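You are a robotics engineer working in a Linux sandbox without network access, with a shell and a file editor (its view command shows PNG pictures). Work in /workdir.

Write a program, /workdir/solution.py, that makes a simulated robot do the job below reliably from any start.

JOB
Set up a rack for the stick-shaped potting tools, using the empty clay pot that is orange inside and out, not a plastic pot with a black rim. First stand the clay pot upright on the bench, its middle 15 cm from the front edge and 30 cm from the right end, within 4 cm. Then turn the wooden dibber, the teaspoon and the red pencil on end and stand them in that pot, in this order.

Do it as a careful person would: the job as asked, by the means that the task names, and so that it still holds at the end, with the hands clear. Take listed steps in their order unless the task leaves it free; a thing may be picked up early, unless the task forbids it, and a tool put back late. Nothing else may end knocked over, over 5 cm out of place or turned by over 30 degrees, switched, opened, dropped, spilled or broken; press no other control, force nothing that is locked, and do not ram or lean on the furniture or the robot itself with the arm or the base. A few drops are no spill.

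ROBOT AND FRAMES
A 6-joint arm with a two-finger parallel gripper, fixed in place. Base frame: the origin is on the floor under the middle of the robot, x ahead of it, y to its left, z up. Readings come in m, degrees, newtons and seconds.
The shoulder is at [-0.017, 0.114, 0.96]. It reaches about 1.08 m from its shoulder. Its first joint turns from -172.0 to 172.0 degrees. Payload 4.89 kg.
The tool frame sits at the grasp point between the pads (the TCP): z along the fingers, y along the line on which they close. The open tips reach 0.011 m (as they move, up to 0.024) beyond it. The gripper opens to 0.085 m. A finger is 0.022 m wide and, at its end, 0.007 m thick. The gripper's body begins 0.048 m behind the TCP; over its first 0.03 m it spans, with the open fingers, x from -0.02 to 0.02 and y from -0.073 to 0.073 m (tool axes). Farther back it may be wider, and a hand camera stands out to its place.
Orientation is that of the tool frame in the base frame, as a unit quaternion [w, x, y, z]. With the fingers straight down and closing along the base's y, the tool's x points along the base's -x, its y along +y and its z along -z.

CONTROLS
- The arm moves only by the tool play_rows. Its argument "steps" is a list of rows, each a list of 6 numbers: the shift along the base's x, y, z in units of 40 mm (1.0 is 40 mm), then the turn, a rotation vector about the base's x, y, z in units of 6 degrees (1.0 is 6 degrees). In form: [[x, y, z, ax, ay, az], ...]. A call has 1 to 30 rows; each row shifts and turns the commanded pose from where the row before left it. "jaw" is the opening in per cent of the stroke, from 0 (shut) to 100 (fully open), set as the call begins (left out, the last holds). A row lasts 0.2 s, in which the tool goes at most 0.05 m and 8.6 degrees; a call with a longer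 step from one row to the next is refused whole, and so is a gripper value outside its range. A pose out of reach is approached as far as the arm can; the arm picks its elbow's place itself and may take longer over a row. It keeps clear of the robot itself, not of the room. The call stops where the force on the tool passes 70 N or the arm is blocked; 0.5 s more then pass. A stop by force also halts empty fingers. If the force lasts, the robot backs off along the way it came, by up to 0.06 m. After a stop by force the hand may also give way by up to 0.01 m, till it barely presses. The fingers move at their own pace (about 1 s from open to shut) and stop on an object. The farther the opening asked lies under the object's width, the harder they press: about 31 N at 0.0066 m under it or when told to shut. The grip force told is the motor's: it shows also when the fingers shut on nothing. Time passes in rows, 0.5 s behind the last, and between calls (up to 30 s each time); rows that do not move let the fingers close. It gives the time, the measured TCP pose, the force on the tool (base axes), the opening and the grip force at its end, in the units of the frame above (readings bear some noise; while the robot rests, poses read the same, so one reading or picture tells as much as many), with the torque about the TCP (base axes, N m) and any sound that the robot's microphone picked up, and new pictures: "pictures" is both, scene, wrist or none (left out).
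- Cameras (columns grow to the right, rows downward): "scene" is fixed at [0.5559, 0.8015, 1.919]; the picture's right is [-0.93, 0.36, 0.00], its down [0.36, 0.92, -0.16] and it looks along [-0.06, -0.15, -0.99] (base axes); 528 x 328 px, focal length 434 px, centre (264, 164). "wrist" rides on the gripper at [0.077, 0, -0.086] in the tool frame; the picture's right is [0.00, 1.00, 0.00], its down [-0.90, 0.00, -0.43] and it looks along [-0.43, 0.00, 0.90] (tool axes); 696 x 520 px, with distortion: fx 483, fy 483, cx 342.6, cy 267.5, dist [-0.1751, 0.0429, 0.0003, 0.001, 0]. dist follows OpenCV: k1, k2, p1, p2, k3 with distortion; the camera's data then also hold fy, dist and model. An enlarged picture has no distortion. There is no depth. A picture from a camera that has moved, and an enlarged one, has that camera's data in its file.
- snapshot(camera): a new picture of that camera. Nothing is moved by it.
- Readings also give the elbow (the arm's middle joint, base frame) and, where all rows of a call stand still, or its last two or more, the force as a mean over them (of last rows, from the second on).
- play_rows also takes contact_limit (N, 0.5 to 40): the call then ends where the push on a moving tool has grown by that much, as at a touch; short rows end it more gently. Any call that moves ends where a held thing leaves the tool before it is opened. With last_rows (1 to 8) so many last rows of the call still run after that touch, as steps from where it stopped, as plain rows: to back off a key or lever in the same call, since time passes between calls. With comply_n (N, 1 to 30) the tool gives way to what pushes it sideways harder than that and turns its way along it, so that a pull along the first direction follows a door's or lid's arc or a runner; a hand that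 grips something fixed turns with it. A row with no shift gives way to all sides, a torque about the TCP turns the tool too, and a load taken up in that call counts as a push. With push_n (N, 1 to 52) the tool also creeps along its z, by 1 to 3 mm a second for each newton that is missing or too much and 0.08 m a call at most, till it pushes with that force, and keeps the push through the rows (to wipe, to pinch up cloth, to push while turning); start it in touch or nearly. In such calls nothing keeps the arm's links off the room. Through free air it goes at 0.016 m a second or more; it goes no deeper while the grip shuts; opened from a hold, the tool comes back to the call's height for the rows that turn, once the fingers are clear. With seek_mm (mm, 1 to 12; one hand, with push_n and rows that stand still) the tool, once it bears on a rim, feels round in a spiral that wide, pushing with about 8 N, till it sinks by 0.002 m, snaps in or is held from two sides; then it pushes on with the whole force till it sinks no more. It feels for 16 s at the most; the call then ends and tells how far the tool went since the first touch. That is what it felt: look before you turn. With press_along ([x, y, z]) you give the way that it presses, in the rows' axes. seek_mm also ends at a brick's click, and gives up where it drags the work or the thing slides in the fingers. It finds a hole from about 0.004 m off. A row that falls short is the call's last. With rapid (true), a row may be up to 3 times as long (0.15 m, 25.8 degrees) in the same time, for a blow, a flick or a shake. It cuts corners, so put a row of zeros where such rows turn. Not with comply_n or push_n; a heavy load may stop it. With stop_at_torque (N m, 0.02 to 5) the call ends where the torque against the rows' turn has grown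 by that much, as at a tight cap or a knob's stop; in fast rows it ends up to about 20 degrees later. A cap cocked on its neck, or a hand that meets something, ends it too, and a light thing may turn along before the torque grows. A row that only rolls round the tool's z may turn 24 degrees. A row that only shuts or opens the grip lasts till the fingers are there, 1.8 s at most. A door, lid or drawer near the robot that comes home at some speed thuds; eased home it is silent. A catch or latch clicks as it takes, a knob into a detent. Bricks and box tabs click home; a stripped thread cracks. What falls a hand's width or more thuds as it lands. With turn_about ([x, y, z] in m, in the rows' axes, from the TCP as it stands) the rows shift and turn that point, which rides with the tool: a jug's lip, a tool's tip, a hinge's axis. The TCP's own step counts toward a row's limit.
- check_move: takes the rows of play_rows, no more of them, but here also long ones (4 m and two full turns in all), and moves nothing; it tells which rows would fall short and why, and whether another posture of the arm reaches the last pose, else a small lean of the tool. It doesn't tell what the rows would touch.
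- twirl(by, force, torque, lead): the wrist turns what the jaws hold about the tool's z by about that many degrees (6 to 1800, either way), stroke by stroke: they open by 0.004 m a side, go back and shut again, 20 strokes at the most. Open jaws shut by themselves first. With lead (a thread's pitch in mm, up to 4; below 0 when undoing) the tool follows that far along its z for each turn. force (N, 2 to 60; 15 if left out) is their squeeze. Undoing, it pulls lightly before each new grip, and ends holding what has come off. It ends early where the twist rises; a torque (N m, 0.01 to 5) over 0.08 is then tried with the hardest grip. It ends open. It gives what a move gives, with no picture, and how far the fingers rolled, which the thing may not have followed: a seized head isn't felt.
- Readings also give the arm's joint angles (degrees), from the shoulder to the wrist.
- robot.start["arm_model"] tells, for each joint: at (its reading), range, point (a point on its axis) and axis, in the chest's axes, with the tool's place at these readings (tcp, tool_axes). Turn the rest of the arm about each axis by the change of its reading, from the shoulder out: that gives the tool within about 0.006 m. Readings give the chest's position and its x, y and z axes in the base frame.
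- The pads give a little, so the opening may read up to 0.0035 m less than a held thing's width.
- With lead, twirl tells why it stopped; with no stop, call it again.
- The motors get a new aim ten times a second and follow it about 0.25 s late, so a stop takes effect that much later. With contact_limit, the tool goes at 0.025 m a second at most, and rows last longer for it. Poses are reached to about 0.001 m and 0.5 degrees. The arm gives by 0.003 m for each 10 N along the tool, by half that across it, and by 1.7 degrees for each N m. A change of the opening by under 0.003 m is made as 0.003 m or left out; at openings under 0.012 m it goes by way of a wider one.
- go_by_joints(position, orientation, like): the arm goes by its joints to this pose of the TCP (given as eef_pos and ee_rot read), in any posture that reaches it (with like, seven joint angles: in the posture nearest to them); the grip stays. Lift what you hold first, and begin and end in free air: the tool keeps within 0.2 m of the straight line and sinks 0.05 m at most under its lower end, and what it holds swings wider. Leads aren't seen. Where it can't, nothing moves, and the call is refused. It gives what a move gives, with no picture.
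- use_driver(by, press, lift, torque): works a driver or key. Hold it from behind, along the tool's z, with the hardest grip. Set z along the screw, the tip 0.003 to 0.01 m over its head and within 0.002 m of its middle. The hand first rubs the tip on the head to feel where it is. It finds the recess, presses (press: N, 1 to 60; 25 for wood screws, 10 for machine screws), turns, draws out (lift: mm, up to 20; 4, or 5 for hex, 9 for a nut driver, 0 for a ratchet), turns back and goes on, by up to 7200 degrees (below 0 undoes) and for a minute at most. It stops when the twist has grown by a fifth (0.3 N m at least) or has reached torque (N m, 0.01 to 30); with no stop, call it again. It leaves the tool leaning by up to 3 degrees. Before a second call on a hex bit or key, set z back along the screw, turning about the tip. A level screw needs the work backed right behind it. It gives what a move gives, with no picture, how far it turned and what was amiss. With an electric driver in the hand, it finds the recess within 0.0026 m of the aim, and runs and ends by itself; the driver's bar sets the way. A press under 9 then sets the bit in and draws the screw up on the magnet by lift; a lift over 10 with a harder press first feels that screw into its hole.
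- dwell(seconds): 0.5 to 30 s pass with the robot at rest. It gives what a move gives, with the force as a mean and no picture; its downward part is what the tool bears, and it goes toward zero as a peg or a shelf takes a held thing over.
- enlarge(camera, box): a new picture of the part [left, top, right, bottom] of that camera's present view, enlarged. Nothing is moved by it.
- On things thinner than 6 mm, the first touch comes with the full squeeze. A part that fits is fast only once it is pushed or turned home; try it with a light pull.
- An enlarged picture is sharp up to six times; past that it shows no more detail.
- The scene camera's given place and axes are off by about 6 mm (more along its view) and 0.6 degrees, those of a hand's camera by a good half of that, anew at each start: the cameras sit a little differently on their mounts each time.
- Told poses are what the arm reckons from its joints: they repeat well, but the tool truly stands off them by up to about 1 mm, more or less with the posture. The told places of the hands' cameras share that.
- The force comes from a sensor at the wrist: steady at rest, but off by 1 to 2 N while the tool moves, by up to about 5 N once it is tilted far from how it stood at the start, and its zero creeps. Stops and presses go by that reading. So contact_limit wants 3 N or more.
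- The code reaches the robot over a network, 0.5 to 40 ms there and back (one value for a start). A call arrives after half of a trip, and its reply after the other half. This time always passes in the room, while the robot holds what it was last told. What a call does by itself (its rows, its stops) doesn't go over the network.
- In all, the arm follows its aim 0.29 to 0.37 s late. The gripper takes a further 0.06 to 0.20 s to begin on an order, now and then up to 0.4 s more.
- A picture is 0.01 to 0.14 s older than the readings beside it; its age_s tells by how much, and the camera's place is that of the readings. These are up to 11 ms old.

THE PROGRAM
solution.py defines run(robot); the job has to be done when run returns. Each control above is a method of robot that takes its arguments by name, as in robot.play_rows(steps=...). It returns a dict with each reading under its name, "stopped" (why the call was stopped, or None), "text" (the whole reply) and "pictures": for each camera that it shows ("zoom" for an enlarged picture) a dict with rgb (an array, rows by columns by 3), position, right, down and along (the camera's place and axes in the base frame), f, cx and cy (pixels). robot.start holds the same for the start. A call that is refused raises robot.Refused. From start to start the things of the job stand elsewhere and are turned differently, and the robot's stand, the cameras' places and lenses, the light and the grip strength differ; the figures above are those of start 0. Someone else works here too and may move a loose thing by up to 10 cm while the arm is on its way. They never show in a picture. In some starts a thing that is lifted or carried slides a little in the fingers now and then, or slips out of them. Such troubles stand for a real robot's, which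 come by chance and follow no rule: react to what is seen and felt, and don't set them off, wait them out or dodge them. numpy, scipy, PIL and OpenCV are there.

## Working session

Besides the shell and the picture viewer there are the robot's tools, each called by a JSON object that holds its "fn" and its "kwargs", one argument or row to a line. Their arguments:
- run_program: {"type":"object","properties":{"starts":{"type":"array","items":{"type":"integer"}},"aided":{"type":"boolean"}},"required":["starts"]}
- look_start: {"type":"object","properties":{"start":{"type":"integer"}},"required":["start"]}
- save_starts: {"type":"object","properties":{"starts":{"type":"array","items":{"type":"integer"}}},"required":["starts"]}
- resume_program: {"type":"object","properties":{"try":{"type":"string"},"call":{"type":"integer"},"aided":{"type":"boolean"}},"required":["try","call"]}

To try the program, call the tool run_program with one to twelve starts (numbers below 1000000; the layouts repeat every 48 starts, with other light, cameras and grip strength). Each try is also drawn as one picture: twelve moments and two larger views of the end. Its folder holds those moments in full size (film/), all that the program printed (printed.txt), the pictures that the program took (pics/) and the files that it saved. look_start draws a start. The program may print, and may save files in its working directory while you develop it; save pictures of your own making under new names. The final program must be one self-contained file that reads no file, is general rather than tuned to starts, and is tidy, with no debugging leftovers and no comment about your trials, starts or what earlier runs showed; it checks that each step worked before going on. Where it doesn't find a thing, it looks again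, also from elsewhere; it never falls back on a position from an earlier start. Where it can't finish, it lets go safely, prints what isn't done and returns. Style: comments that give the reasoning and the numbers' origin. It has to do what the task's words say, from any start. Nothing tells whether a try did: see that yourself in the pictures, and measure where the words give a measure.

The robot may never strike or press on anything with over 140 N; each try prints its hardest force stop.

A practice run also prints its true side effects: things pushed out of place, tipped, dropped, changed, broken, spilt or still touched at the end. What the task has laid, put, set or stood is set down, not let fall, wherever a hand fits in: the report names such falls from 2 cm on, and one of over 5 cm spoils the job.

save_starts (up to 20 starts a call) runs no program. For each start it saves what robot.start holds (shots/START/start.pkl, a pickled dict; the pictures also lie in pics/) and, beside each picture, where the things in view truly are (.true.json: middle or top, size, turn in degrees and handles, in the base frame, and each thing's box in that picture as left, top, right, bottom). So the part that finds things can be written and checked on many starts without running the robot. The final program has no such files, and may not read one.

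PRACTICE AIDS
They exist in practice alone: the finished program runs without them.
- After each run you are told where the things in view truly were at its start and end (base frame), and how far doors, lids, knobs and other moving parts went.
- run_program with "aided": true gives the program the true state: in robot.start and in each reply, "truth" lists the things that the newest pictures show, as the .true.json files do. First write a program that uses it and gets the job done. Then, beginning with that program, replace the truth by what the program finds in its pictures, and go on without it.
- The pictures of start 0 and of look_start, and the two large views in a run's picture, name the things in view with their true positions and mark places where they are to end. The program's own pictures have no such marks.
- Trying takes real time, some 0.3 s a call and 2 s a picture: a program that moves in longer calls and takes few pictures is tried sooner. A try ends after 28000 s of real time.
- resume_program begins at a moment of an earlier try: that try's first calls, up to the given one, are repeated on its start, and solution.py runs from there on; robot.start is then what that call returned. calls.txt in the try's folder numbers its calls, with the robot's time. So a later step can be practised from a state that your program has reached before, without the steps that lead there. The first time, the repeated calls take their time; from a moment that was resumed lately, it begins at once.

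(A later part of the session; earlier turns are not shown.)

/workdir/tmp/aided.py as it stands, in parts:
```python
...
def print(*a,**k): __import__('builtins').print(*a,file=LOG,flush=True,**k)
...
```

{"fn": "run_program", "kwargs": {
  "starts": [1,2,3,5,7,9,13,28],
  "aided": true
}}

```text
start 1: the program ran to its end; ended at 202 s after 123 calls; force stops 0; side effects: none; picture: runs/008_start1/film.png
truly, at the start (base frame, m): clay pot middle [0.731, 0.554, 0.85], turned 117.0 degrees; potting bench top [0.325, 0.891, 0.8], turned -45.0 degrees; wooden dibber middle [0.347, 0.976, 0.81], turned -62.0 degrees; teaspoon middle [0.913, 0.272, 0.807], turned -116.0 degrees; pencil middle [0.578, 0.68, 0.804], turned 110.0 degrees
truly, at the end (base frame, m): clay pot middle [0.759, 0.478, 0.85], turned 106.0 degrees; potting bench top [0.325, 0.891, 0.8], turned -45.0 degrees; wooden dibber middle [0.779, 0.451, 0.875], turned -46.0 degrees; teaspoon middle [0.789, 0.498, 0.872], turned -169.0 degrees; pencil middle [0.733, 0.504, 0.883], turned -50.0 degrees; pot saucer middle [0.944, 0.576, 0.812], turned -45.0 degrees; spray head middle [0.864, 0.745, 0.896], turned -45.0 degrees; heated propagator plug middle [1.075, 0.445, 0.848], turned -45.0 degrees; cloth drawer middle [0.743, 0.559, 0.689], slid to 0.0 (shut 0.0, open 0.3); plant mister middle [0.868, 0.741, 0.868], turned -45.0 degrees; heated propagator cord middle [1.082, 0.51, 0.812]
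truly, parts that move: cloth drawer slides from 0 (shut) to 300 (open) mm: 0 at the start, 0 to 0 on the way, 0 at the end; propagator switch turns from -12 (shut) to 12 (open) degrees: -12 at the start, -12 to -12 on the way, -12 at the end; thermostat dial turns from -90 (shut) to 90 (open) degrees: -90 at the start, -90 to -90 on the way, -90 at the end; label drawer slides from 0 (shut) to 300 (open) mm: 0 at the start, 0 to 0 on the way, 0 at the end; mister trigger turns from 0 (shut) to 20 (open) degrees: -0 at the start, -0 to -0 on the way, -0 at the end; mister nozzle turns from 0 (shut) to 90 (open) degrees: 90 at the start, 90 to 90 on the way, 90 at the end; propagator needle turns from -57 (shut) to 57 (open) degrees: -18.3 at the start, -18.3 to -18.3 on the way, -18.3 at the end

start 2: the program ran to its end; ended at 236 s after 147 calls; force stops 0; side effects: none; picture: runs/008_start2/film.png
truly, at the start (base frame, m): clay pot middle [0.658, 0.686, 0.85], turned 5.0 degrees; potting bench top [0.29, 0.997, 0.8], turned -45.0 degrees; wooden dibber middle [0.212, 1.065, 0.81], turned 75.0 degrees; teaspoon middle [0.811, 0.383, 0.807], turned -6.0 degrees; pencil middle [0.365, 0.863, 0.804], turned 111.0 degrees
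truly, at the end (base frame, m): clay pot middle [0.729, 0.728, 0.85], turned -4.0 degrees; potting bench top [0.29, 0.997, 0.8], turned -45.0 degrees; wooden dibber middle [0.758, 0.744, 0.876], turned -156.0 degrees; teaspoon middle [0.718, 0.763, 0.872], turned -97.0 degrees; pencil middle [0.751, 0.712, 0.876], turned 163.0 degrees; mister nozzle middle [0.796, 0.884, 0.974], turned to 90.0 degrees (shut 0.0, open 90.0); spray head middle [0.829, 0.851, 0.896], turned -45.0 degrees; mister trigger middle [0.802, 0.878, 0.933], turned to -0.0 degrees (shut 0.0, open 20.0); plant mister middle [0.833, 0.847, 0.868], turned -45.0 degrees; plant label middle [0.632, 0.916, 0.804], turned -35.0 degrees; pot saucer middle [0.909, 0.682, 0.812], turned -45.0 degrees; cloth drawer middle [0.708, 0.665, 0.689], slid to 0.0 (shut 0.0, open 0.3); propagator switch middle [0.907, 0.894, 0.834], turned to -12.0 degrees (shut -12.0, open 12.0)
truly, parts that move: cloth drawer slides from 0 (shut) to 300 (open) mm: 0 at the start, 0 to 0 on the way, 0 at the end; mister trigger turns from 0 (shut) to 20 (open) degrees: -0 at the start, -0 to -0 on the way, -0 at the end; propagator switch turns from -12 (shut) to 12 (open) degrees: -12 at the start, -12 to -12 on the way, -12 at the end; propagator needle turns from -57 (shut) to 57 (open) degrees: -18.3 at the start, -18.3 to -18.3 on the way, -18.3 at the end; thermostat dial turns from -90 (shut) to 90 (open) degrees: -90 at the start, -90 to -90 on the way, -90 at the end; label drawer slides from 0 (shut) to 300 (open) mm: 0 at the start, 0 to 0 on the way, 0 at the end; left vent slider slides from 0 (shut) to 10 (open) mm: 0 at the start, 0 to 0 on the way, 0 at the end; propagator lid turns from 0 (shut) to 98 (open)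 degrees: -0 at the start, -0 to -0 on the way, -0 at the end

start 3: the program ran to its end; ended at 162 s after 97 calls; force stops 0; side effects: none; picture: runs/008_start3/film.png
truly, at the start (base frame, m): clay pot middle [0.518, 0.759, 0.85], turned -148.0 degrees; potting bench top [0.219, 0.926, 0.8], turned -45.0 degrees; wooden dibber middle [0.296, 0.711, 0.81], turned 140.0 degrees; teaspoon middle [0.696, 0.338, 0.807], turned 121.0 degrees; pencil middle [0.321, 0.931, 0.805], turned -128.0 degrees
truly, at the end (base frame, m): clay pot middle [0.658, 0.512, 0.85], turned -150.0 degrees; potting bench top [0.219, 0.926, 0.8], turned -45.0 degrees; wooden dibber middle [0.68, 0.488, 0.876], turned 134.0 degrees; teaspoon middle [0.69, 0.526, 0.872], turned -177.0 degrees; pencil middle [0.634, 0.522, 0.876], turned 157.0 degrees; spray head middle [0.758, 0.781, 0.896], turned -45.0 degrees; mister nozzle middle [0.725, 0.813, 0.974], turned to 90.0 degrees (shut 0.0, open 90.0); mister trigger middle [0.731, 0.808, 0.933], turned to -0.0 degrees (shut 0.0, open 20.0); pot saucer middle [0.838, 0.612, 0.812], turned -45.0 degrees; plant mister middle [0.762, 0.777, 0.868], turned -45.0 degrees; cloth drawer middle [0.637, 0.595, 0.689], slid to 0.0 (shut 0.0, open 0.3); heated propagator plug middle [0.969, 0.481, 0.848], turned -45.0 degrees; plant label middle [0.561, 0.846, 0.804], turned -35.0 degrees; heated propagator cord middle [0.976, 0.546, 0.812]; thermostat dial middle [0.995, 0.663, 0.842], turned to -90.0 degrees (shut -90.0, open 90.0)
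truly, parts that move: mister nozzle turns from 0 (shut) to 90 (open) degrees: 90 at the start, 90 to 90 on the way, 90 at the end; mister trigger turns from 0 (shut) to 20 (open) degrees: -0 at the start, -0 to -0 on the way, -0 at the end; cloth drawer slides from 0 (shut) to 300 (open) mm: 0 at the start, 0 to 0 on the way, 0 at the end; propagator switch turns from -12 (shut) to 12 (open) degrees: -12 at the start, -12 to -12 on the way, -12 at the end; label drawer slides from 0 (shut) to 300 (open) mm: 0 at the start, 0 to 0 on the way, 0 at the end; thermostat dial turns from -90 (shut) to 90 (open) degrees: -90 at the start, -90 to -90 on the way, -90 at the end

start 5: the program ran to its end; ended at 205 s after 123 calls; force stops 0; side effects: none; picture: runs/008_start5/film.png
truly, at the start (base frame, m): clay pot middle [0.528, 0.656, 0.85], turned -113.0 degrees; potting bench top [0.219, 0.926, 0.8], turned -45.0 degrees; wooden dibber middle [0.144, 0.926, 0.81], turned -83.0 degrees; teaspoon middle [0.746, 0.289, 0.807], turned -79.0 degrees; pencil middle [0.318, 0.877, 0.804], turned 163.0 degrees
truly, at the end (base frame, m): clay pot middle [0.657, 0.519, 0.85], turned -113.0 degrees; potting bench top [0.219, 0.926, 0.8], turned -45.0 degrees; wooden dibber middle [0.681, 0.497, 0.875], turned -38.0 degrees; teaspoon middle [0.69, 0.534, 0.872], turned -178.0 degrees; pencil middle [0.62, 0.541, 0.89], turned -32.0 degrees; pot saucer middle [0.838, 0.612, 0.812], turned -45.0 degrees; spray head middle [0.758, 0.781, 0.896], turned -45.0 degrees; heated propagator plug middle [0.969, 0.481, 0.848], turned -45.0 degrees; plant mister middle [0.762, 0.776, 0.868], turned -45.0 degrees; heated propagator cord middle [0.976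, 0.546, 0.812]; cloth drawer middle [0.637, 0.595, 0.689], slid to 0.0 (shut 0.0, open 0.3); thermostat dial middle [0.995, 0.663, 0.842], turned to -90.0 degrees (shut -90.0, open 90.0)
truly, parts that move: cloth drawer slides from 0 (shut) to 300 (open) mm: 0 at the start, 0 to 0 on the way, 0 at the end; mister nozzle turns from 0 (shut) to 90 (open) degrees: 90 at the start, 90 to 90 on the way, 90 at the end; mister trigger turns from 0 (shut) to 20 (open) degrees: -0 at the start, -0 to -0 on the way, -0 at the end; label drawer slides from 0 (shut) to 300 (open) mm: 0 at the start, 0 to 0 on the way, 0 at the end; thermostat dial turns from -90 (shut) to 90 (open) degrees: -90 at the start, -90 to -90 on the way, -90 at the end; propagator lid turns from 0 (shut) to 98 (open) degrees: -0 at the start, -0 to -0 on the way, -0 at the end; left vent slider slides from 0 (shut) to 10 (open) mm: 0 at the start, 0 to 0 on the way, 0 at the end; propagator switch turns from -12 (shut) to 12 (open) degrees: -12 at the start, -12 to -12 on the way, -12 at the end

start 7: the program ran to its end; ended at 214 s after 133 calls; force stops 0; side effects: none; picture: runs/008_start7/film.png
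truly, at the start (base frame, m): clay pot middle [0.556, 0.678, 0.85], turned -83.0 degrees; potting bench top [0.29, 0.856, 0.8], turned -45.0 degrees; wooden dibber middle [0.299, 0.909, 0.81], turned -50.0 degrees; teaspoon middle [0.776, 0.269, 0.807], turned 8.0 degrees; pencil middle [0.437, 0.725, 0.804], turned 41.0 degrees
truly, at the end (base frame, m): clay pot middle [0.732, 0.445, 0.85], turned -81.0 degrees; potting bench top [0.29, 0.856, 0.8], turned -45.0 degrees; wooden dibber middle [0.748, 0.418, 0.876], turned -58.0 degrees; teaspoon middle [0.828, 0.279, 0.807], turned 46.0 degrees; pencil middle [0.773, 0.456, 0.891], turned 12.0 degrees; spray head middle [0.829, 0.71, 0.896], turned -45.0 degrees; mister nozzle middle [0.796, 0.742, 0.974], turned to 90.0 degrees (shut 0.0, open 90.0); mister trigger middle [0.802, 0.737, 0.933], turned to -0.0 degrees (shut 0.0, open 20.0); pot saucer middle [0.909, 0.541, 0.812], turned -45.0 degrees; plant mister middle [0.833, 0.706, 0.868], turned -45.0 degrees; cloth drawer middle [0.708, 0.524, 0.689], slid to 0.0 (shut 0.0, open 0.3); heated propagator plug middle [1.039, 0.41, 0.848], turned -45.0 degrees; plant label middle [0.632, 0.775, 0.804], turned -35.0 degrees; heated propagator cord middle [1.047, 0.475, 0.812]
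truly, parts that move: mister nozzle turns from 0 (shut) to 90 (open) degrees: 90 at the start, 90 to 90 on the way, 90 at the end; mister trigger turns from 0 (shut) to 20 (open) degrees: -0 at the start, -0 to -0 on the way, -0 at the end; cloth drawer slides from 0 (shut) to 300 (open) mm: 0 at the start, 0 to 0 on the way, 0 at the end; label drawer slides from 0 (shut) to 300 (open) mm: 0 at the start, 0 to 0 on the way, 0 at the end; propagator needle turns from -57 (shut) to 57 (open) degrees: -18.3 at the start, -18.3 to -18.3 on the way, -18.3 at the end; thermostat dial turns from -90 (shut) to 90 (open) degrees: -90 at the start, -90 to -90 on the way, -90 at the end

start 9: the program ran to its end; ended at 246 s after 167 calls; force stops 0; side effects: none; picture: runs/008_start9/film.png
truly, at the start (base frame, m): clay pot middle [0.514, 0.66, 0.85], turned 145.0 degrees; potting bench top [0.255, 0.891, 0.8], turned -45.0 degrees; wooden dibber middle [0.247, 0.885, 0.81], turned -28.0 degrees; teaspoon middle [0.855, 0.33, 0.807], turned 125.0 degrees; pencil middle [0.411, 0.619, 0.804], turned 121.0 degrees
truly, at the end (base frame, m): clay pot middle [0.696, 0.478, 0.85], turned 137.0 degrees; potting bench top [0.255, 0.891, 0.8], turned -45.0 degrees; wooden dibber middle [0.709, 0.448, 0.875], turned -68.0 degrees; teaspoon middle [0.73, 0.487, 0.872], turned 170.0 degrees; pencil middle [0.665, 0.508, 0.889], turned 139.0 degrees; spray head middle [0.793, 0.745, 0.896], turned -45.0 degrees; mister nozzle middle [0.761, 0.778, 0.974], turned to 90.0 degrees (shut 0.0, open 90.0); mister trigger middle [0.766, 0.772, 0.933], turned to -0.0 degrees (shut 0.0, open 20.0); pot saucer middle [0.873, 0.576, 0.812], turned -45.0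 degrees; plant mister middle [0.798, 0.741, 0.868], turned -45.0 degrees; cloth drawer middle [0.673, 0.559, 0.689], slid to 0.0 (shut 0.0, open 0.3); heated propagator plug middle [1.004, 0.445, 0.848], turned -45.0 degrees; plant label middle [0.597, 0.81, 0.804], turned -35.0 degrees; propagator switch middle [0.872, 0.788, 0.834], turned to -12.0 degrees (shut -12.0, open 12.0); heated propagator cord middle [1.011, 0.51, 0.812]; thermostat dial middle [1.031, 0.628, 0.842], turned to -90.0 degrees (shut -90.0, open 90.0)
truly, parts that move: mister nozzle turns from 0 (shut) to 90 (open) degrees: 90 at the start, 90 to 90 on the way, 90 at the end; mister trigger turns from 0 (shut) to 20 (open) degrees: -0 at the start, -0 to -0 on the way, -0 at the end; cloth drawer slides from 0 (shut) to 300 (open) mm: 0 at the start, 0 to 0 on the way, 0 at the end; label drawer slides from 0 (shut) to 300 (open) mm: 0 at the start, 0 to 0 on the way, 0 at the end; thermostat dial turns from -90 (shut) to 90 (open) degrees: -90 at the start, -90 to -90 on the way, -90 at the end; propagator switch turns from -12 (shut) to 12 (open) degrees: -12 at the start, -12 to -12 on the way, -12 at the end

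start 13: the program ran to its end; ended at 219 s after 140 calls; force stops 0; side effects: none; picture: runs/008_start13/film.png
truly, at the start (base frame, m): clay pot middle [0.543, 0.707, 0.85], turned 47.0 degrees; potting bench top [0.29, 0.926, 0.8], turned -45.0 degrees; wooden dibber middle [0.391, 0.988, 0.81], turned -51.0 degrees; teaspoon middle [0.903, 0.425, 0.807], turned 126.0 degrees; pencil middle [0.269, 0.851, 0.804], turned -138.0 degrees
truly, at the end (base frame, m): clay pot middle [0.727, 0.515, 0.85], turned 47.0 degrees; potting bench top [0.29, 0.926, 0.8], turned -45.0 degrees; wooden dibber middle [0.727, 0.527, 0.866], turned -73.0 degrees; teaspoon middle [0.756, 0.537, 0.872], turned -110.0 degrees; pencil middle [0.688, 0.527, 0.888], turned 167.0 degrees; pot saucer middle [0.909, 0.612, 0.812], turned -45.0 degrees; spray head middle [0.829, 0.781, 0.896], turned -45.0 degrees; heated propagator plug middle [1.039, 0.481, 0.848], turned -45.0 degrees; plant mister middle [0.833, 0.776, 0.868], turned -45.0 degrees; heated propagator cord middle [1.047, 0.546, 0.812]; thermostat dial middle [1.066, 0.663, 0.842], turned to -90.0 degrees (shut -90.0, open 90.0)
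truly, parts that move: propagator switch turns from -12 (shut) to 12 (open) degrees: -12 at the start, -12 to -12 on the way, -12 at the end; thermostat dial turns from -90 (shut) to 90 (open) degrees: -90 at the start, -90 to -90 on the way, -90 at the end; mister nozzle turns from 0 (shut) to 90 (open) degrees: 90 at the start, 90 to 90 on the way, 90 at the end; mister trigger turns from 0 (shut) to 20 (open) degrees: -0 at the start, -0 to -0 on the way, -0 at the end; label drawer slides from 0 (shut) to 300 (open) mm: 0 at the start, 0 to 0 on the way, 0 at the end; propagator needle turns from -57 (shut) to 57 (open) degrees: -18.3 at the start, -18.3 to -18.3 on the way, -18.3 at the end

start 28: the program ran to its end; ended at 319 s after 204 calls; force stops 0; side effects: none; picture: runs/008_start28/film.png
truly, at the start (base frame, m): clay pot middle [0.681, 0.709, 0.85], turned -2.0 degrees; potting bench top [0.254, 0.962, 0.8], turned -45.0 degrees; wooden dibber middle [0.275, 0.931, 0.81], turned -41.0 degrees; teaspoon middle [0.893, 0.471, 0.807], turned 129.0 degrees; pencil middle [0.205, 0.886, 0.804], turned -16.0 degrees
truly, at the end (base frame, m): clay pot middle [0.69, 0.551, 0.85], turned -2.0 degrees; potting bench top [0.254, 0.962, 0.8], turned -45.0 degrees; wooden dibber middle [0.711, 0.525, 0.875], turned -53.0 degrees; teaspoon middle [0.666, 0.555, 0.866], turned 20.0 degrees; pencil middle [0.653, 0.573, 0.891], turned 150.0 degrees; spray head middle [0.793, 0.816, 0.896], turned -45.0 degrees; pot saucer middle [0.873, 0.647, 0.812], turned -45.0 degrees; heated propagator plug middle [1.004, 0.517, 0.848], turned -45.0 degrees; plant mister middle [0.797, 0.812, 0.868], turned -45.0 degrees; cloth drawer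 middle [0.672, 0.63, 0.689], slid to 0.0 (shut 0.0, open 0.3); heated propagator cord middle [1.011, 0.581, 0.812]; thermostat dial middle [1.03, 0.699, 0.842], turned to -90.0 degrees (shut -90.0, open 90.0); duster middle [0.625, 0.68, 0.666], its own corners [[0.482, 0.673, 0.666], [0.627, 0.539, 0.667], [0.762, 0.685, 0.667], [0.617, 0.818, 0.667]], 100% lying open
truly, parts that move: propagator switch turns from -12 (shut) to 12 (open) degrees: -12 at the start, -12 to -12 on the way, -12 at the end; thermostat dial turns from -90 (shut) to 90 (open) degrees: -90 at the start, -90 to -90 on the way, -90 at the end; left vent slider slides from 0 (shut) to 10 (open) mm: 0 at the start, 0 to 0 on the way, 0 at the end; mister trigger turns from 0 (shut) to 20 (open) degrees: -0 at the start, -0 to -0 on the way, -0 at the end; propagator needle turns from -57 (shut) to 57 (open) degrees: -18.3 at the start, -18.3 to -18.3 on the way, -18.3 at the end; cloth drawer slides from 0 (shut) to 300 (open) mm: 0 at the start, 0 to 0 on the way, 0 at the end; propagator lid turns from 0 (shut) to 98 (open) degrees: -0 at the start, -0 to -0 on the way, -0 at the end; label drawer slides from 0 (shut) to 300 (open) mm: 0 at the start, 0 to 0 on the way, 0 at the end
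```

```bash
cd /workdir; cat > tmp/summ.py <<'E'
import sys,re,glob
for f in sorted(glob.glob(sys.argv[1]+'/log.txt')):
    print('==',f.split('/')[1]); out=''
    for l in open(f):
        if re.search('TROUBLE|MOVED|pot moved|route err',l): out+='\n   !! '+l.strip()[:130]+'\n      '
        elif m:=re.search(r'dropped (.*\] yaw \S+ tilt \d+)',l): out+=' landed '+m[1]
        elif m:=re.search(r'over clay pot .* tilt (\d+)',l): out+=f' pot tilt {m[1]}'
        elif m:=re.search(r'grasp \w* ?(\w+) at (\S+) tilt (\S+) skew (\S+) cost (\S+)',l): out+=f'\n   {l.split()[1][:3]} at{m[2]} t{m[3]} sk{m[4]} c{m[5]}'
        elif m:=re.search(r'gripped (?!clay).* gap (\S+)',l): out+=f' gap{m[1]}'
        elif m:=re.search(r'floor touch (\w+) \[(.*)\] room (\S+)',l): out+=f' dz{float(m[2].split()[2])*1000:.0f} rm{float(m[3])*1000:.0f}'
        elif m:=re.search(r'lean~ (\d+) .*s (over|in|open|stood|end) ',l): out+=f' {m[2]}{m[1]}'
        elif m:=re.search(r'planned foot \[.*\] (\S+) bearing (\S+) tool heading (\S+) .* lean (\S+)',l): out+=f' plan(foot{m[1]} b{m[2]} h{m[3]} l{m[4]})'
    print(out)
E
python3 tmp/summ.py 'runs/008_*' | sed 's/\.0 / /g; s/\.0)/)/g' | grep -v '^ *$'
```

```text
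== 008_start1
   !! pot moved [-0.022  0.021  0.   ]
   !! pot moved [-0.035  0.033  0.   ]
       pot tilt 4
   woo at0.112 t-30 sk0 c4.1 gap0.0152 over11 dz3 rm13 in12 open18 stood18 plan(foot0.012 b-60 h-60 l12)
   tea at0.06 t-5 sk0 c0.2 gap0.0072
   tea at0.042 t30 sk0 c7.8 gap0.008 over8 dz1 rm7 in9 open20 stood20 plan(foot0.014 b21 h14 l12)
   red at0.042 t20 sk0 c2.5 gap0.0076 over14 dz1 rm12 in11 open27 stood27 plan(foot0.02 b135 h100 l15) end18 end20 end27
== 008_start13
 pot tilt 1
   woo at0.1 t-45 sk-15 c3.8 gap0.0169
   woo at0.02 t20 sk0 c2.1 gap0.0229 over8 dz-0 rm11 in8 open35 stood35 plan(foot0.02 b105 h105 l8)
   tea at0.042 t-25 sk15 c2.6 gap0.0029
   !! MOVED [-0.006  0.054  0.   ]
   tea at0.042 t20 sk0 c8.1 gap0.0081 over6 dz-0 rm3 in6 open17 stood17 plan(foot0.014 b54 h44 l12)
   red at0.13 t-10 sk0 c1.8 gap0.0073 over19 dz-1 rm12 in16 open19 stood19 plan(foot0.012 b165 h114 l19) end35 end17 end19
== 008_start2
 pot tilt 0
   woo at0.02 t30 sk0 c2.1 gap0.0227
   !! TROUBLE 52.7 stopped in row 11: the held thing left the tool; the commanded pose is now the measured one [0.3496 0.9805 0.9241] 0.
       landed wooden dibber [0.316, 1.066, 0.81] yaw 41 tilt 91
   woo at0.028 t50 sk15 c5.6 gap0.0235
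   !! TROUBLE 81.8 stopped in row 6: the held thing left the tool; the commanded pose is now the measured one [0.2793 1.0309 0.8625] 0.0
       landed wooden dibber [0.307, 1.071, 0.81] yaw 55 tilt 91
   woo at0.02 t40 sk10 c3.6 gap0.0232 over0 dz3 rm14 in0 open1 stood1 plan(foot0.02 b30 h30 l8)
   tea at0.042 t20 sk0 c6.9 gap0.008
   !! TROUBLE 145.8 stopped in row 11: the held thing left the tool; the commanded pose is now the measured one [0.7943 0.5437 0.9415] 0
       landed teaspoon [0.815, 0.536, 0.807] yaw -39 tilt 5
   tea at0.042 t30 sk0 c5.7 gap0.008 over8 dz2 rm7 in8 open18 stood18 plan(foot0.014 b96 h89 l12)
   red at0.042 t30 sk0 c2.1 gap0.0075 over18 dz1 rm11 in16 open36 stood36 plan(foot0.016 b-30 h9 l17) end1 end18 end36
== 008_start28
 pot tilt 2
   woo at0.112 t-30 sk0 c4.7 gap0.0157
   !! TROUBLE 48.6 stopped in row 8: the held thing left the tool; the commanded pose is now the measured one [0.4604 0.8059 0.9116] 0.0
       landed wooden dibber [0.393, 0.858, 0.81] yaw -44 tilt 4
   woo at0.112 t-30 sk0 c3.9 gap0.0157 over12 dz5 rm13 in12 open17 stood17 plan(foot0.012 b-45 h-45 l12)
   tea at0.06 t-20 sk35 c5.5 gap0.0031
   tea at0.06 t-5 sk0 c0.5 gap0.0073
   tea at0.06 t-5 sk0 c0.3 gap0.0073
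   tea at0.042 t30 sk0 c8.1 gap0.0081
   !! TROUBLE 193.7 stopped in row 9: the held thing left the tool; the commanded pose is now the measured one [0.7404 0.4275 0.9261] 0.
       landed teaspoon [0.708, 0.435, 0.808] yaw 59 tilt 176
   tea at0.042 t30 sk0 c6.9 gap0.0081 over5 dz-6 rm7 in4 open16 stood31 plan(foot0.014 b21 h14 l12)
   red at0.13 t-20 sk0 c2.2 gap0.0076
   !! TROUBLE 270.8 stopped in row 17: the held thing left the tool; the commanded pose is now the measured one [0.4227 0.7777 0.944 ] 0
       landed pencil [0.362, 0.835, 0.804] yaw -80 tilt 18
   red at0.13 t-20 sk0 c2.1 gap0.0064 over14 dz4 rm12 in11 open11 stood11 plan(foot0.02 b150 h115 l15) end17 end31 end11
== 008_start3
 pot tilt 1
   woo at0.02 t20 sk0 c1.8 gap0.0228 over8 dz1 rm11 in8 open12 stood12 plan(foot0.02 b-45 h-45 l8)
   tea at0.042 t20 sk0 c6.9 gap0.008 over8 dz1 rm3 in9 open20 stood20 plan(foot0.014 b6 h16 l12)
   red at0.13 t-30 sk0 c1.8 gap0.0076 over15 dz0 rm13 in14 open36 stood36 plan(foot0.021 b150 h131 l15) end11 end20 end36
== 008_start5
 pot tilt 2
   woo at0.112 t-20 sk0 c5.3 gap0.016 over10 dz1 rm13 in10 open20 stood20 plan(foot0.016 b-45 h-45 l9)
   tea at0.042 t20 sk0 c9.2 gap0.008 over11 dz1 rm3 in12 open19 stood19 plan(foot0.014 b11 h16 l15)
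   !! MOVED [-0.007  0.071  0.   ]
   red at0.145 t40 sk-25 c4.5 gap0.0067
   red at0.042 t20 sk0 c2.4 gap0.0077 over15 dz1 rm12 in14 open14 stood14 plan(foot0.02 b150 h115 l15) end19 end19 end14
== 008_start7
 pot tilt 1
   woo at0.112 t-30 sk0 c4.7 gap0.0156 over9 dz3 rm14 in9 open12 stood12 plan(foot0.016 b-60 h-60 l9)
   tea at0.06 t-5 sk0 c0.4 gap0.007
   !! MOVED [ 0.03  -0.073  0.   ]
   tea at0.042 t-5 sk0 c0.4 gap0.0027
   tea at0.042 t-5 sk0 c0.4 gap0.0027
   red at0.13 t-10 sk0 c2.7 gap0.0066 over15 dz2 rm15 in11 open11 stood11 plan(foot0.02 b15 h-18 l15) end12 end77 end11
== 008_start9
   !! pot moved [0.006 0.057 0.   ]
   !! pot moved [0.002 0.02  0.   ]
       pot tilt 1
   woo at0.112 t-20 sk0 c4.5 gap0.0157 over12 dz1 rm13 in12 open19 stood19 plan(foot0.012 b-60 h-60 l12)
   tea at0.042 t20 sk0 c8.4 gap0.0081
   !! TROUBLE 93.4 stopped in row 6: the held thing left the tool; the commanded pose is now the measured one [0.8738 0.3038 0.8655] 0.0
       landed teaspoon [0.857, 0.329, 0.807] yaw 125 tilt 18
   tea at0.042 t20 sk0 c8.3 gap0.0081
   !! TROUBLE 110.6 stopped in row 6: the held thing left the tool; the commanded pose is now the measured one [0.8753 0.3032 0.8667] 0.
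       landed teaspoon [0.863, 0.323, 0.807] yaw 144 tilt 13
   tea at0.06 t5 sk0 c0.3 gap0.0072
   tea at0.042 t20 sk0 c8.2 gap0.0081 over12 dz1 rm3 in12 open19 stood19 plan(foot0.011 b-1 h0 l17)
   red at0.13 t-20 sk0 c1.7 gap0.0075
   !! TROUBLE 204.9 stopped in row 6: the held thing left the tool; the commanded pose is now the measured one [0.3874 0.6589 0.8662] 0.
       landed pencil [0.409, 0.621, 0.804] yaw 121 tilt 0
   red at0.13 t-20 sk0 c1.1 gap0.0075 over16 dz2 rm12 in14 open16 stood16 plan(foot0.016 b135 h135 l17) end19 end19 end16
```

```bash
cd /workdir && ls -la . src tmp runs && cat src/10_geometry.py src/20_arm.py
```

```text
.:
total 72
drwxr-xr-x  8 agent agent  4096 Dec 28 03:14 .
drwxr-xr-x 22 root  root   4096 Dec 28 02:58 ..
drwxr-xr-x  2 agent agent  4096 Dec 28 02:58 pics
drwxr-xr-x 17 agent agent  4096 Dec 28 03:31 runs
drwxr-xr-x 34 agent agent  4096 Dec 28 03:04 shots
-rw-r--r--  1 agent agent 40074 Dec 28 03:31 solution.py
drwxr-xr-x  2 agent agent  4096 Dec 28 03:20 src
drwxr-xr-x  3 agent agent  4096 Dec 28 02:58 start0
drwxr-xr-x  2 agent agent  4096 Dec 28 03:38 tmp

runs:
total 68
drwxr-xr-x 17 agent agent 4096 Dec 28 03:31 .
drwxr-xr-x  8 agent agent 4096 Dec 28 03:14 ..
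drwxr-xr-x  3 agent agent 4096 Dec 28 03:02 002_start1
drwxr-xr-x  4 agent agent 4096 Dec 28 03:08 004_start0
drwxr-xr-x  4 agent agent 4096 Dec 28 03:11 005_start0
drwxr-xr-x  4 agent agent 4096 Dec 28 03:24 006_start4
drwxr-xr-x  4 agent agent 4096 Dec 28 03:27 007_start21
drwxr-xr-x  4 agent agent 4096 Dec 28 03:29 007_start23
drwxr-xr-x  4 agent agent 4096 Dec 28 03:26 007_start28
drwxr-xr-x  4 agent agent 4096 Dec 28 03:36 008_start1
drwxr-xr-x  4 agent agent 4096 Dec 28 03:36 008_start13
drwxr-xr-x  4 agent agent 4096 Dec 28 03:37 008_start2
drwxr-xr-x  4 agent agent 4096 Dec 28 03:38 008_start28
drwxr-xr-x  4 agent agent 4096 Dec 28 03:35 008_start3
drwxr-xr-x  4 agent agent 4096 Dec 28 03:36 008_start5
drwxr-xr-x  4 agent agent 4096 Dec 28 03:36 008_start7
drwxr-xr-x  4 agent agent 4096 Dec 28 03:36 008_start9

src:
total 48
drwxr-xr-x 2 agent agent  4096 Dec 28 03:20 .
drwxr-xr-x 8 agent agent  4096 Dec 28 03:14 ..
-rw-r--r-- 1 agent agent  1877 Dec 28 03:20 10_geometry.py
-rw-r--r-- 1 agent agent  6064 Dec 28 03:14 20_arm.py
-rw-r--r-- 1 agent agent  6127 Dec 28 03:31 30_things.py
-rw-r--r-- 1 agent agent 15083 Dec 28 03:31 50_plan.py
-rw-r--r-- 1 agent agent  3514 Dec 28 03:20 60_move.py

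tmp:
total 21104
drwxr-xr-x 2 agent agent    4096 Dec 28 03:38 .
drwxr-xr-x 8 agent agent    4096 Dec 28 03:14 ..
-rw-r--r-- 1 agent agent 3103341 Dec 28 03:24 a.png
-rw-r--r-- 1 agent agent    7409 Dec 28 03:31 aided.py
-rw-r--r-- 1 agent agent  658246 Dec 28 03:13 b.png
-rw-r--r-- 1 agent agent    1008 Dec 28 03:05 bench.py
-rw-r--r-- 1 agent agent 2189625 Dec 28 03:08 c.png
-rw-r--r-- 1 agent agent   17431 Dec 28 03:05 list.txt
-rw-r--r-- 1 agent agent     718 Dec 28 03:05 mont.py
-rw-r--r-- 1 agent agent 3391701 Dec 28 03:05 sc0.png
-rw-r--r-- 1 agent agent 3579225 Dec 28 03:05 sc12.png
-rw-r--r-- 1 agent agent 2297694 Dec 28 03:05 sc24.png
-rw-r--r-- 1 agent agent     298 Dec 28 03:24 sheet.py
-rw-r--r-- 1 agent agent    1057 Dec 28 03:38 summ.py
-rw-r--r-- 1 agent agent    1313 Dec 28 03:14 t1.py
-rw-r--r-- 1 agent agent    1714 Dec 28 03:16 t2.py
-rw-r--r-- 1 agent agent    1082 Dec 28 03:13 util.py
-rw-r--r-- 1 agent agent 2391982 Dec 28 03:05 wr0.png
-rw-r--r-- 1 agent agent 2351637 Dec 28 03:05 wr12.png
-rw-r--r-- 1 agent agent 1568441 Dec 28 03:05 wr24.png
import itertools

import cv2
import numpy as np
from scipy import ndimage, optimize
from scipy.spatial.transform import Rotation, Slerp

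UP = np.array([0.0, 0.0, 1.0])


# ---------------------------------------------------------------------------------------------
# Small geometry helpers. Lengths are in metres, angles in degrees; all take stacked arguments.
# ---------------------------------------------------------------------------------------------

def dot(a, b):
    return np.sum(a * b, axis=-1)


def norm(a):
    return np.linalg.norm(a, axis=-1)


def unit(a):
    return a / np.maximum(norm(a), 1e-9)[..., None]


def sin(angle):
    return np.sin(np.radians(angle))


def cos(angle):
    return np.cos(np.radians(angle))


def atan2(y, x):
    return np.degrees(np.arctan2(y, x))


def wrap(angle):
    return (angle + 180.0) % 360.0 - 180.0


def heading(angle):
    """The level unit vector at this angle from the base's x."""
    return np.stack([cos(angle), sin(angle), np.zeros(np.shape(angle))], axis=-1)


def mix(a, b, angle):
    """The unit vector a, turned by this angle toward the unit vector b square to it."""
    return a * cos(angle)[..., None] + b * sin(angle)[..., None]


def frame(y, z):
    """The rotation matrix with these y and z axes."""
    y, z = np.broadcast_arrays(y, z)
    return np.stack([np.cross(y, z), y, z], axis=-1)


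def apply(R, v):
    return np.einsum("...ij,...j->...i", R, v)


def combos(*choices):
    """Every combination of the choices, as one flat array for each."""
    return [a.ravel() for a in np.meshgrid(*choices, indexing="ij")]


def segment_distance(points, a, b):
    """Distance of points from the segment a-b, and the share of the way at which it is least."""
    share = np.clip(dot(points - a, b - a) / dot(b - a, b - a), 0.0, 1.0)
    return norm(points - a - share[..., None] * (b - a)), share


# ---------------------------------------------------------------------------------------------
# The arm and the hand
# ---------------------------------------------------------------------------------------------

STROKE = 0.085       # the gripper's full opening
PAD_HALF = 0.011     # half a finger's width


def tip_length(gap):
    """How far the fingertips reach beyond the TCP at an opening (felt against a flat top)."""
    return np.interp(gap, [0.017, 0.030, 0.047, 0.064, 0.085],
                     [0.0240, 0.0235, 0.0215, 0.0179, 0.0108])


def tip_depth(R, gap):
    """How far the lowest corner of the fingertips (0.007 thick) lies under the TCP."""
    return (-R[..., 2, 2] * tip_length(gap) + np.abs(R[..., 2, 0]) * PAD_HALF
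            + np.abs(R[..., 2, 1]) * (gap / 2 + 0.007))


def hand_balls(gap):
    """The hand as rows of (x, y, z, radius) in the tool frame: (the fingers, all the rest).

    The outline is read from enlarged pictures of the hand."""
    tip, half = tip_length(gap), gap / 2
    fingers, body = [], []
    for side in (-1, 1):
        for x in (-0.0075, 0.0, 0.0075):
            fingers.append((x, side * (half + 0.0035), tip - 0.0035, 0.0045))
        for x, back in itertools.product((-0.005, 0.005), (0.012, 0.022, 0.032)):
            fingers.append((x, side * (half + 0.0065), tip - back, 0.0075))
        body += [(0, side * (half + 0.010), tip - 0.044, 0.016),            # the linkage
                 (0, side * (half + 0.024), tip - 0.050, 0.015),
                 (0, side * (0.038 + 0.28 * gap), -0.045 - 0.15 * gap, 0.016),
                 (0, side * (0.052 + 0.16 * gap), -0.066 - 0.20 * gap, 0.016),
                 (0, side * (0.008 + 0.20 * gap), -0.045, 0.021),
                 (0, side * 0.018, -0.068, 0.024), (0, side * 0.022, -0.090, 0.024),  # the palm
                 (side * 0.020, 0, -0.113, 0.022), (0, side * 0.020, -0.113, 0.022)]
    body += [(0, 0, z, 0.043) for z in (-0.135, -0.17, -0.205)]             # the round neck
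    body += [(-0.038, 0, -0.092, 0.024), (-0.038, 0, -0.110, 0.024),        # a box on its back
             (0.083, 0, -0.098, 0.023), (0.055, 0, -0.110, 0.012)]          # camera and bracket
    return np.array(fingers), np.array(body)


class Arm:
    """Closed-form kinematics of the six joints, in the posture it starts in (elbow up)."""

    def __init__(self, start):
        model = start["arm_model"]
        point = np.array(model["point"]) + start["chest position"]
        tcp = np.array(model["tcp"]) + start["chest position"]
        left, along = np.array(model["axis"][1]), np.array(model["axis"][6])
        self.base = point[0]
        self.upper = norm(np.cross(point[3] - point[1], left))
        self.fore = norm(np.cross(point[4] - point[3], left))
        self.side = dot(point[5] - point[0], left)
        self.crank = norm(np.cross(point[6] - point[5], along))
        self.hand = dot(tcp - point[5], along)
        # Keep 3 degrees off the joints' ends, and away from a straight elbow and a straight
        # wrist, where small steps of the tool need large steps of the joints.
        ranges = np.delete(np.array(model["range"], float), 2, axis=0)
        self.low, self.high = ranges[:, 0] + 3, ranges[:, 1] - 3
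        self.low[2], self.low[4], self.high[4] = 9.0, 25.0, 155.0

    def chain(self, q):
        """Elbow, the three wrist housings, and the TCP's place and turn, at joint angles q."""
        q1, q2, q3, q4, q5, q6 = np.moveaxis(q, -1, 0)
        out, left = heading(q1), heading(q1 + 90)
        pitch = q4 - q2 - q3
        elbow = self.base + self.upper * mix(UP, out, q2)
        first = elbow + self.fore * mix(UP, out, q2 + q3)
        second = first + self.side * left
        crank = mix(out, UP, pitch)
        third = second + self.crank * crank
        z = mix(left, mix(-UP, out, pitch), q5)
        x = mix(-crank, np.cross(crank, z), q6)
        return elbow, first, second, third, third + self.hand * z, frame(np.cross(z, x), z)

    def pose(self, q):
        return self.chain(q)[4:]

    def joints(self, p, R):
        """The joint angles for a pose of the TCP, and whether the arm can take them."""
        z = R[..., 2]
        wrist = p - self.hand * z - self.base
        level = np.maximum(norm(wrist[..., :2]), self.side + 1e-6)
        q1 = atan2(wrist[..., 1], wrist[..., 0]) - np.degrees(np.arcsin(self.side / level))
        out, left = heading(q1), heading(q1 + 90)
        q5 = np.degrees(np.arccos(np.clip(dot(z, left), -1, 1)))
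        pitch = atan2(dot(z, out), -z[..., 2])
        crank = mix(out, UP, pitch)
        q6 = atan2(dot(R[..., 0], np.cross(crank, z)), -dot(R[..., 0], crank))
        ahead, high = dot(wrist - self.crank * crank, out), (wrist - self.crank * crank)[..., 2]
        bend = ((ahead ** 2 + high ** 2 - self.upper ** 2 - self.fore ** 2)
                / (2 * self.upper * self.fore))
        q3 = np.degrees(np.arccos(np.clip(bend, -1, 1)))
        q2 = atan2(ahead, high) - atan2(self.fore * sin(q3), self.upper + self.fore * cos(q3))
        q = np.stack([q1, q2, q3, pitch + q2 + q3, q5, q6], axis=-1)
        return q, np.all((q >= self.low) & (q <= self.high), axis=-1) & (np.abs(pitch) < 100)

    def balls(self, q, gap):
        """(centres, radii) of the balls that cover the fingers, and of those for the rest."""
        elbow, first, second, third, p, R = self.chain(q)
        fingers, body = hand_balls(gap)
        links = [third, third - 0.03 * R[..., 2], second, (first + second) / 2, first]
        links += [first + share * (elbow - first) for share in (0.15, 0.3, 0.45, 0.6, 0.8)]
        fingers_at, body_at = (p[..., None, :] + apply(R[..., None, :, :], part[:, :3])
                               for part in (fingers, body))
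        # The wrist housings and the forearm are some 0.09 m thick and end in caps.
        return ((fingers_at, fingers[:, 3]),
                (np.concatenate([body_at, np.stack(links, axis=-2)], axis=-2),
                 np.concatenate([body[:, 3], [0.055, 0.05, 0.065, 0.05, 0.065], [0.05] * 5])))
```

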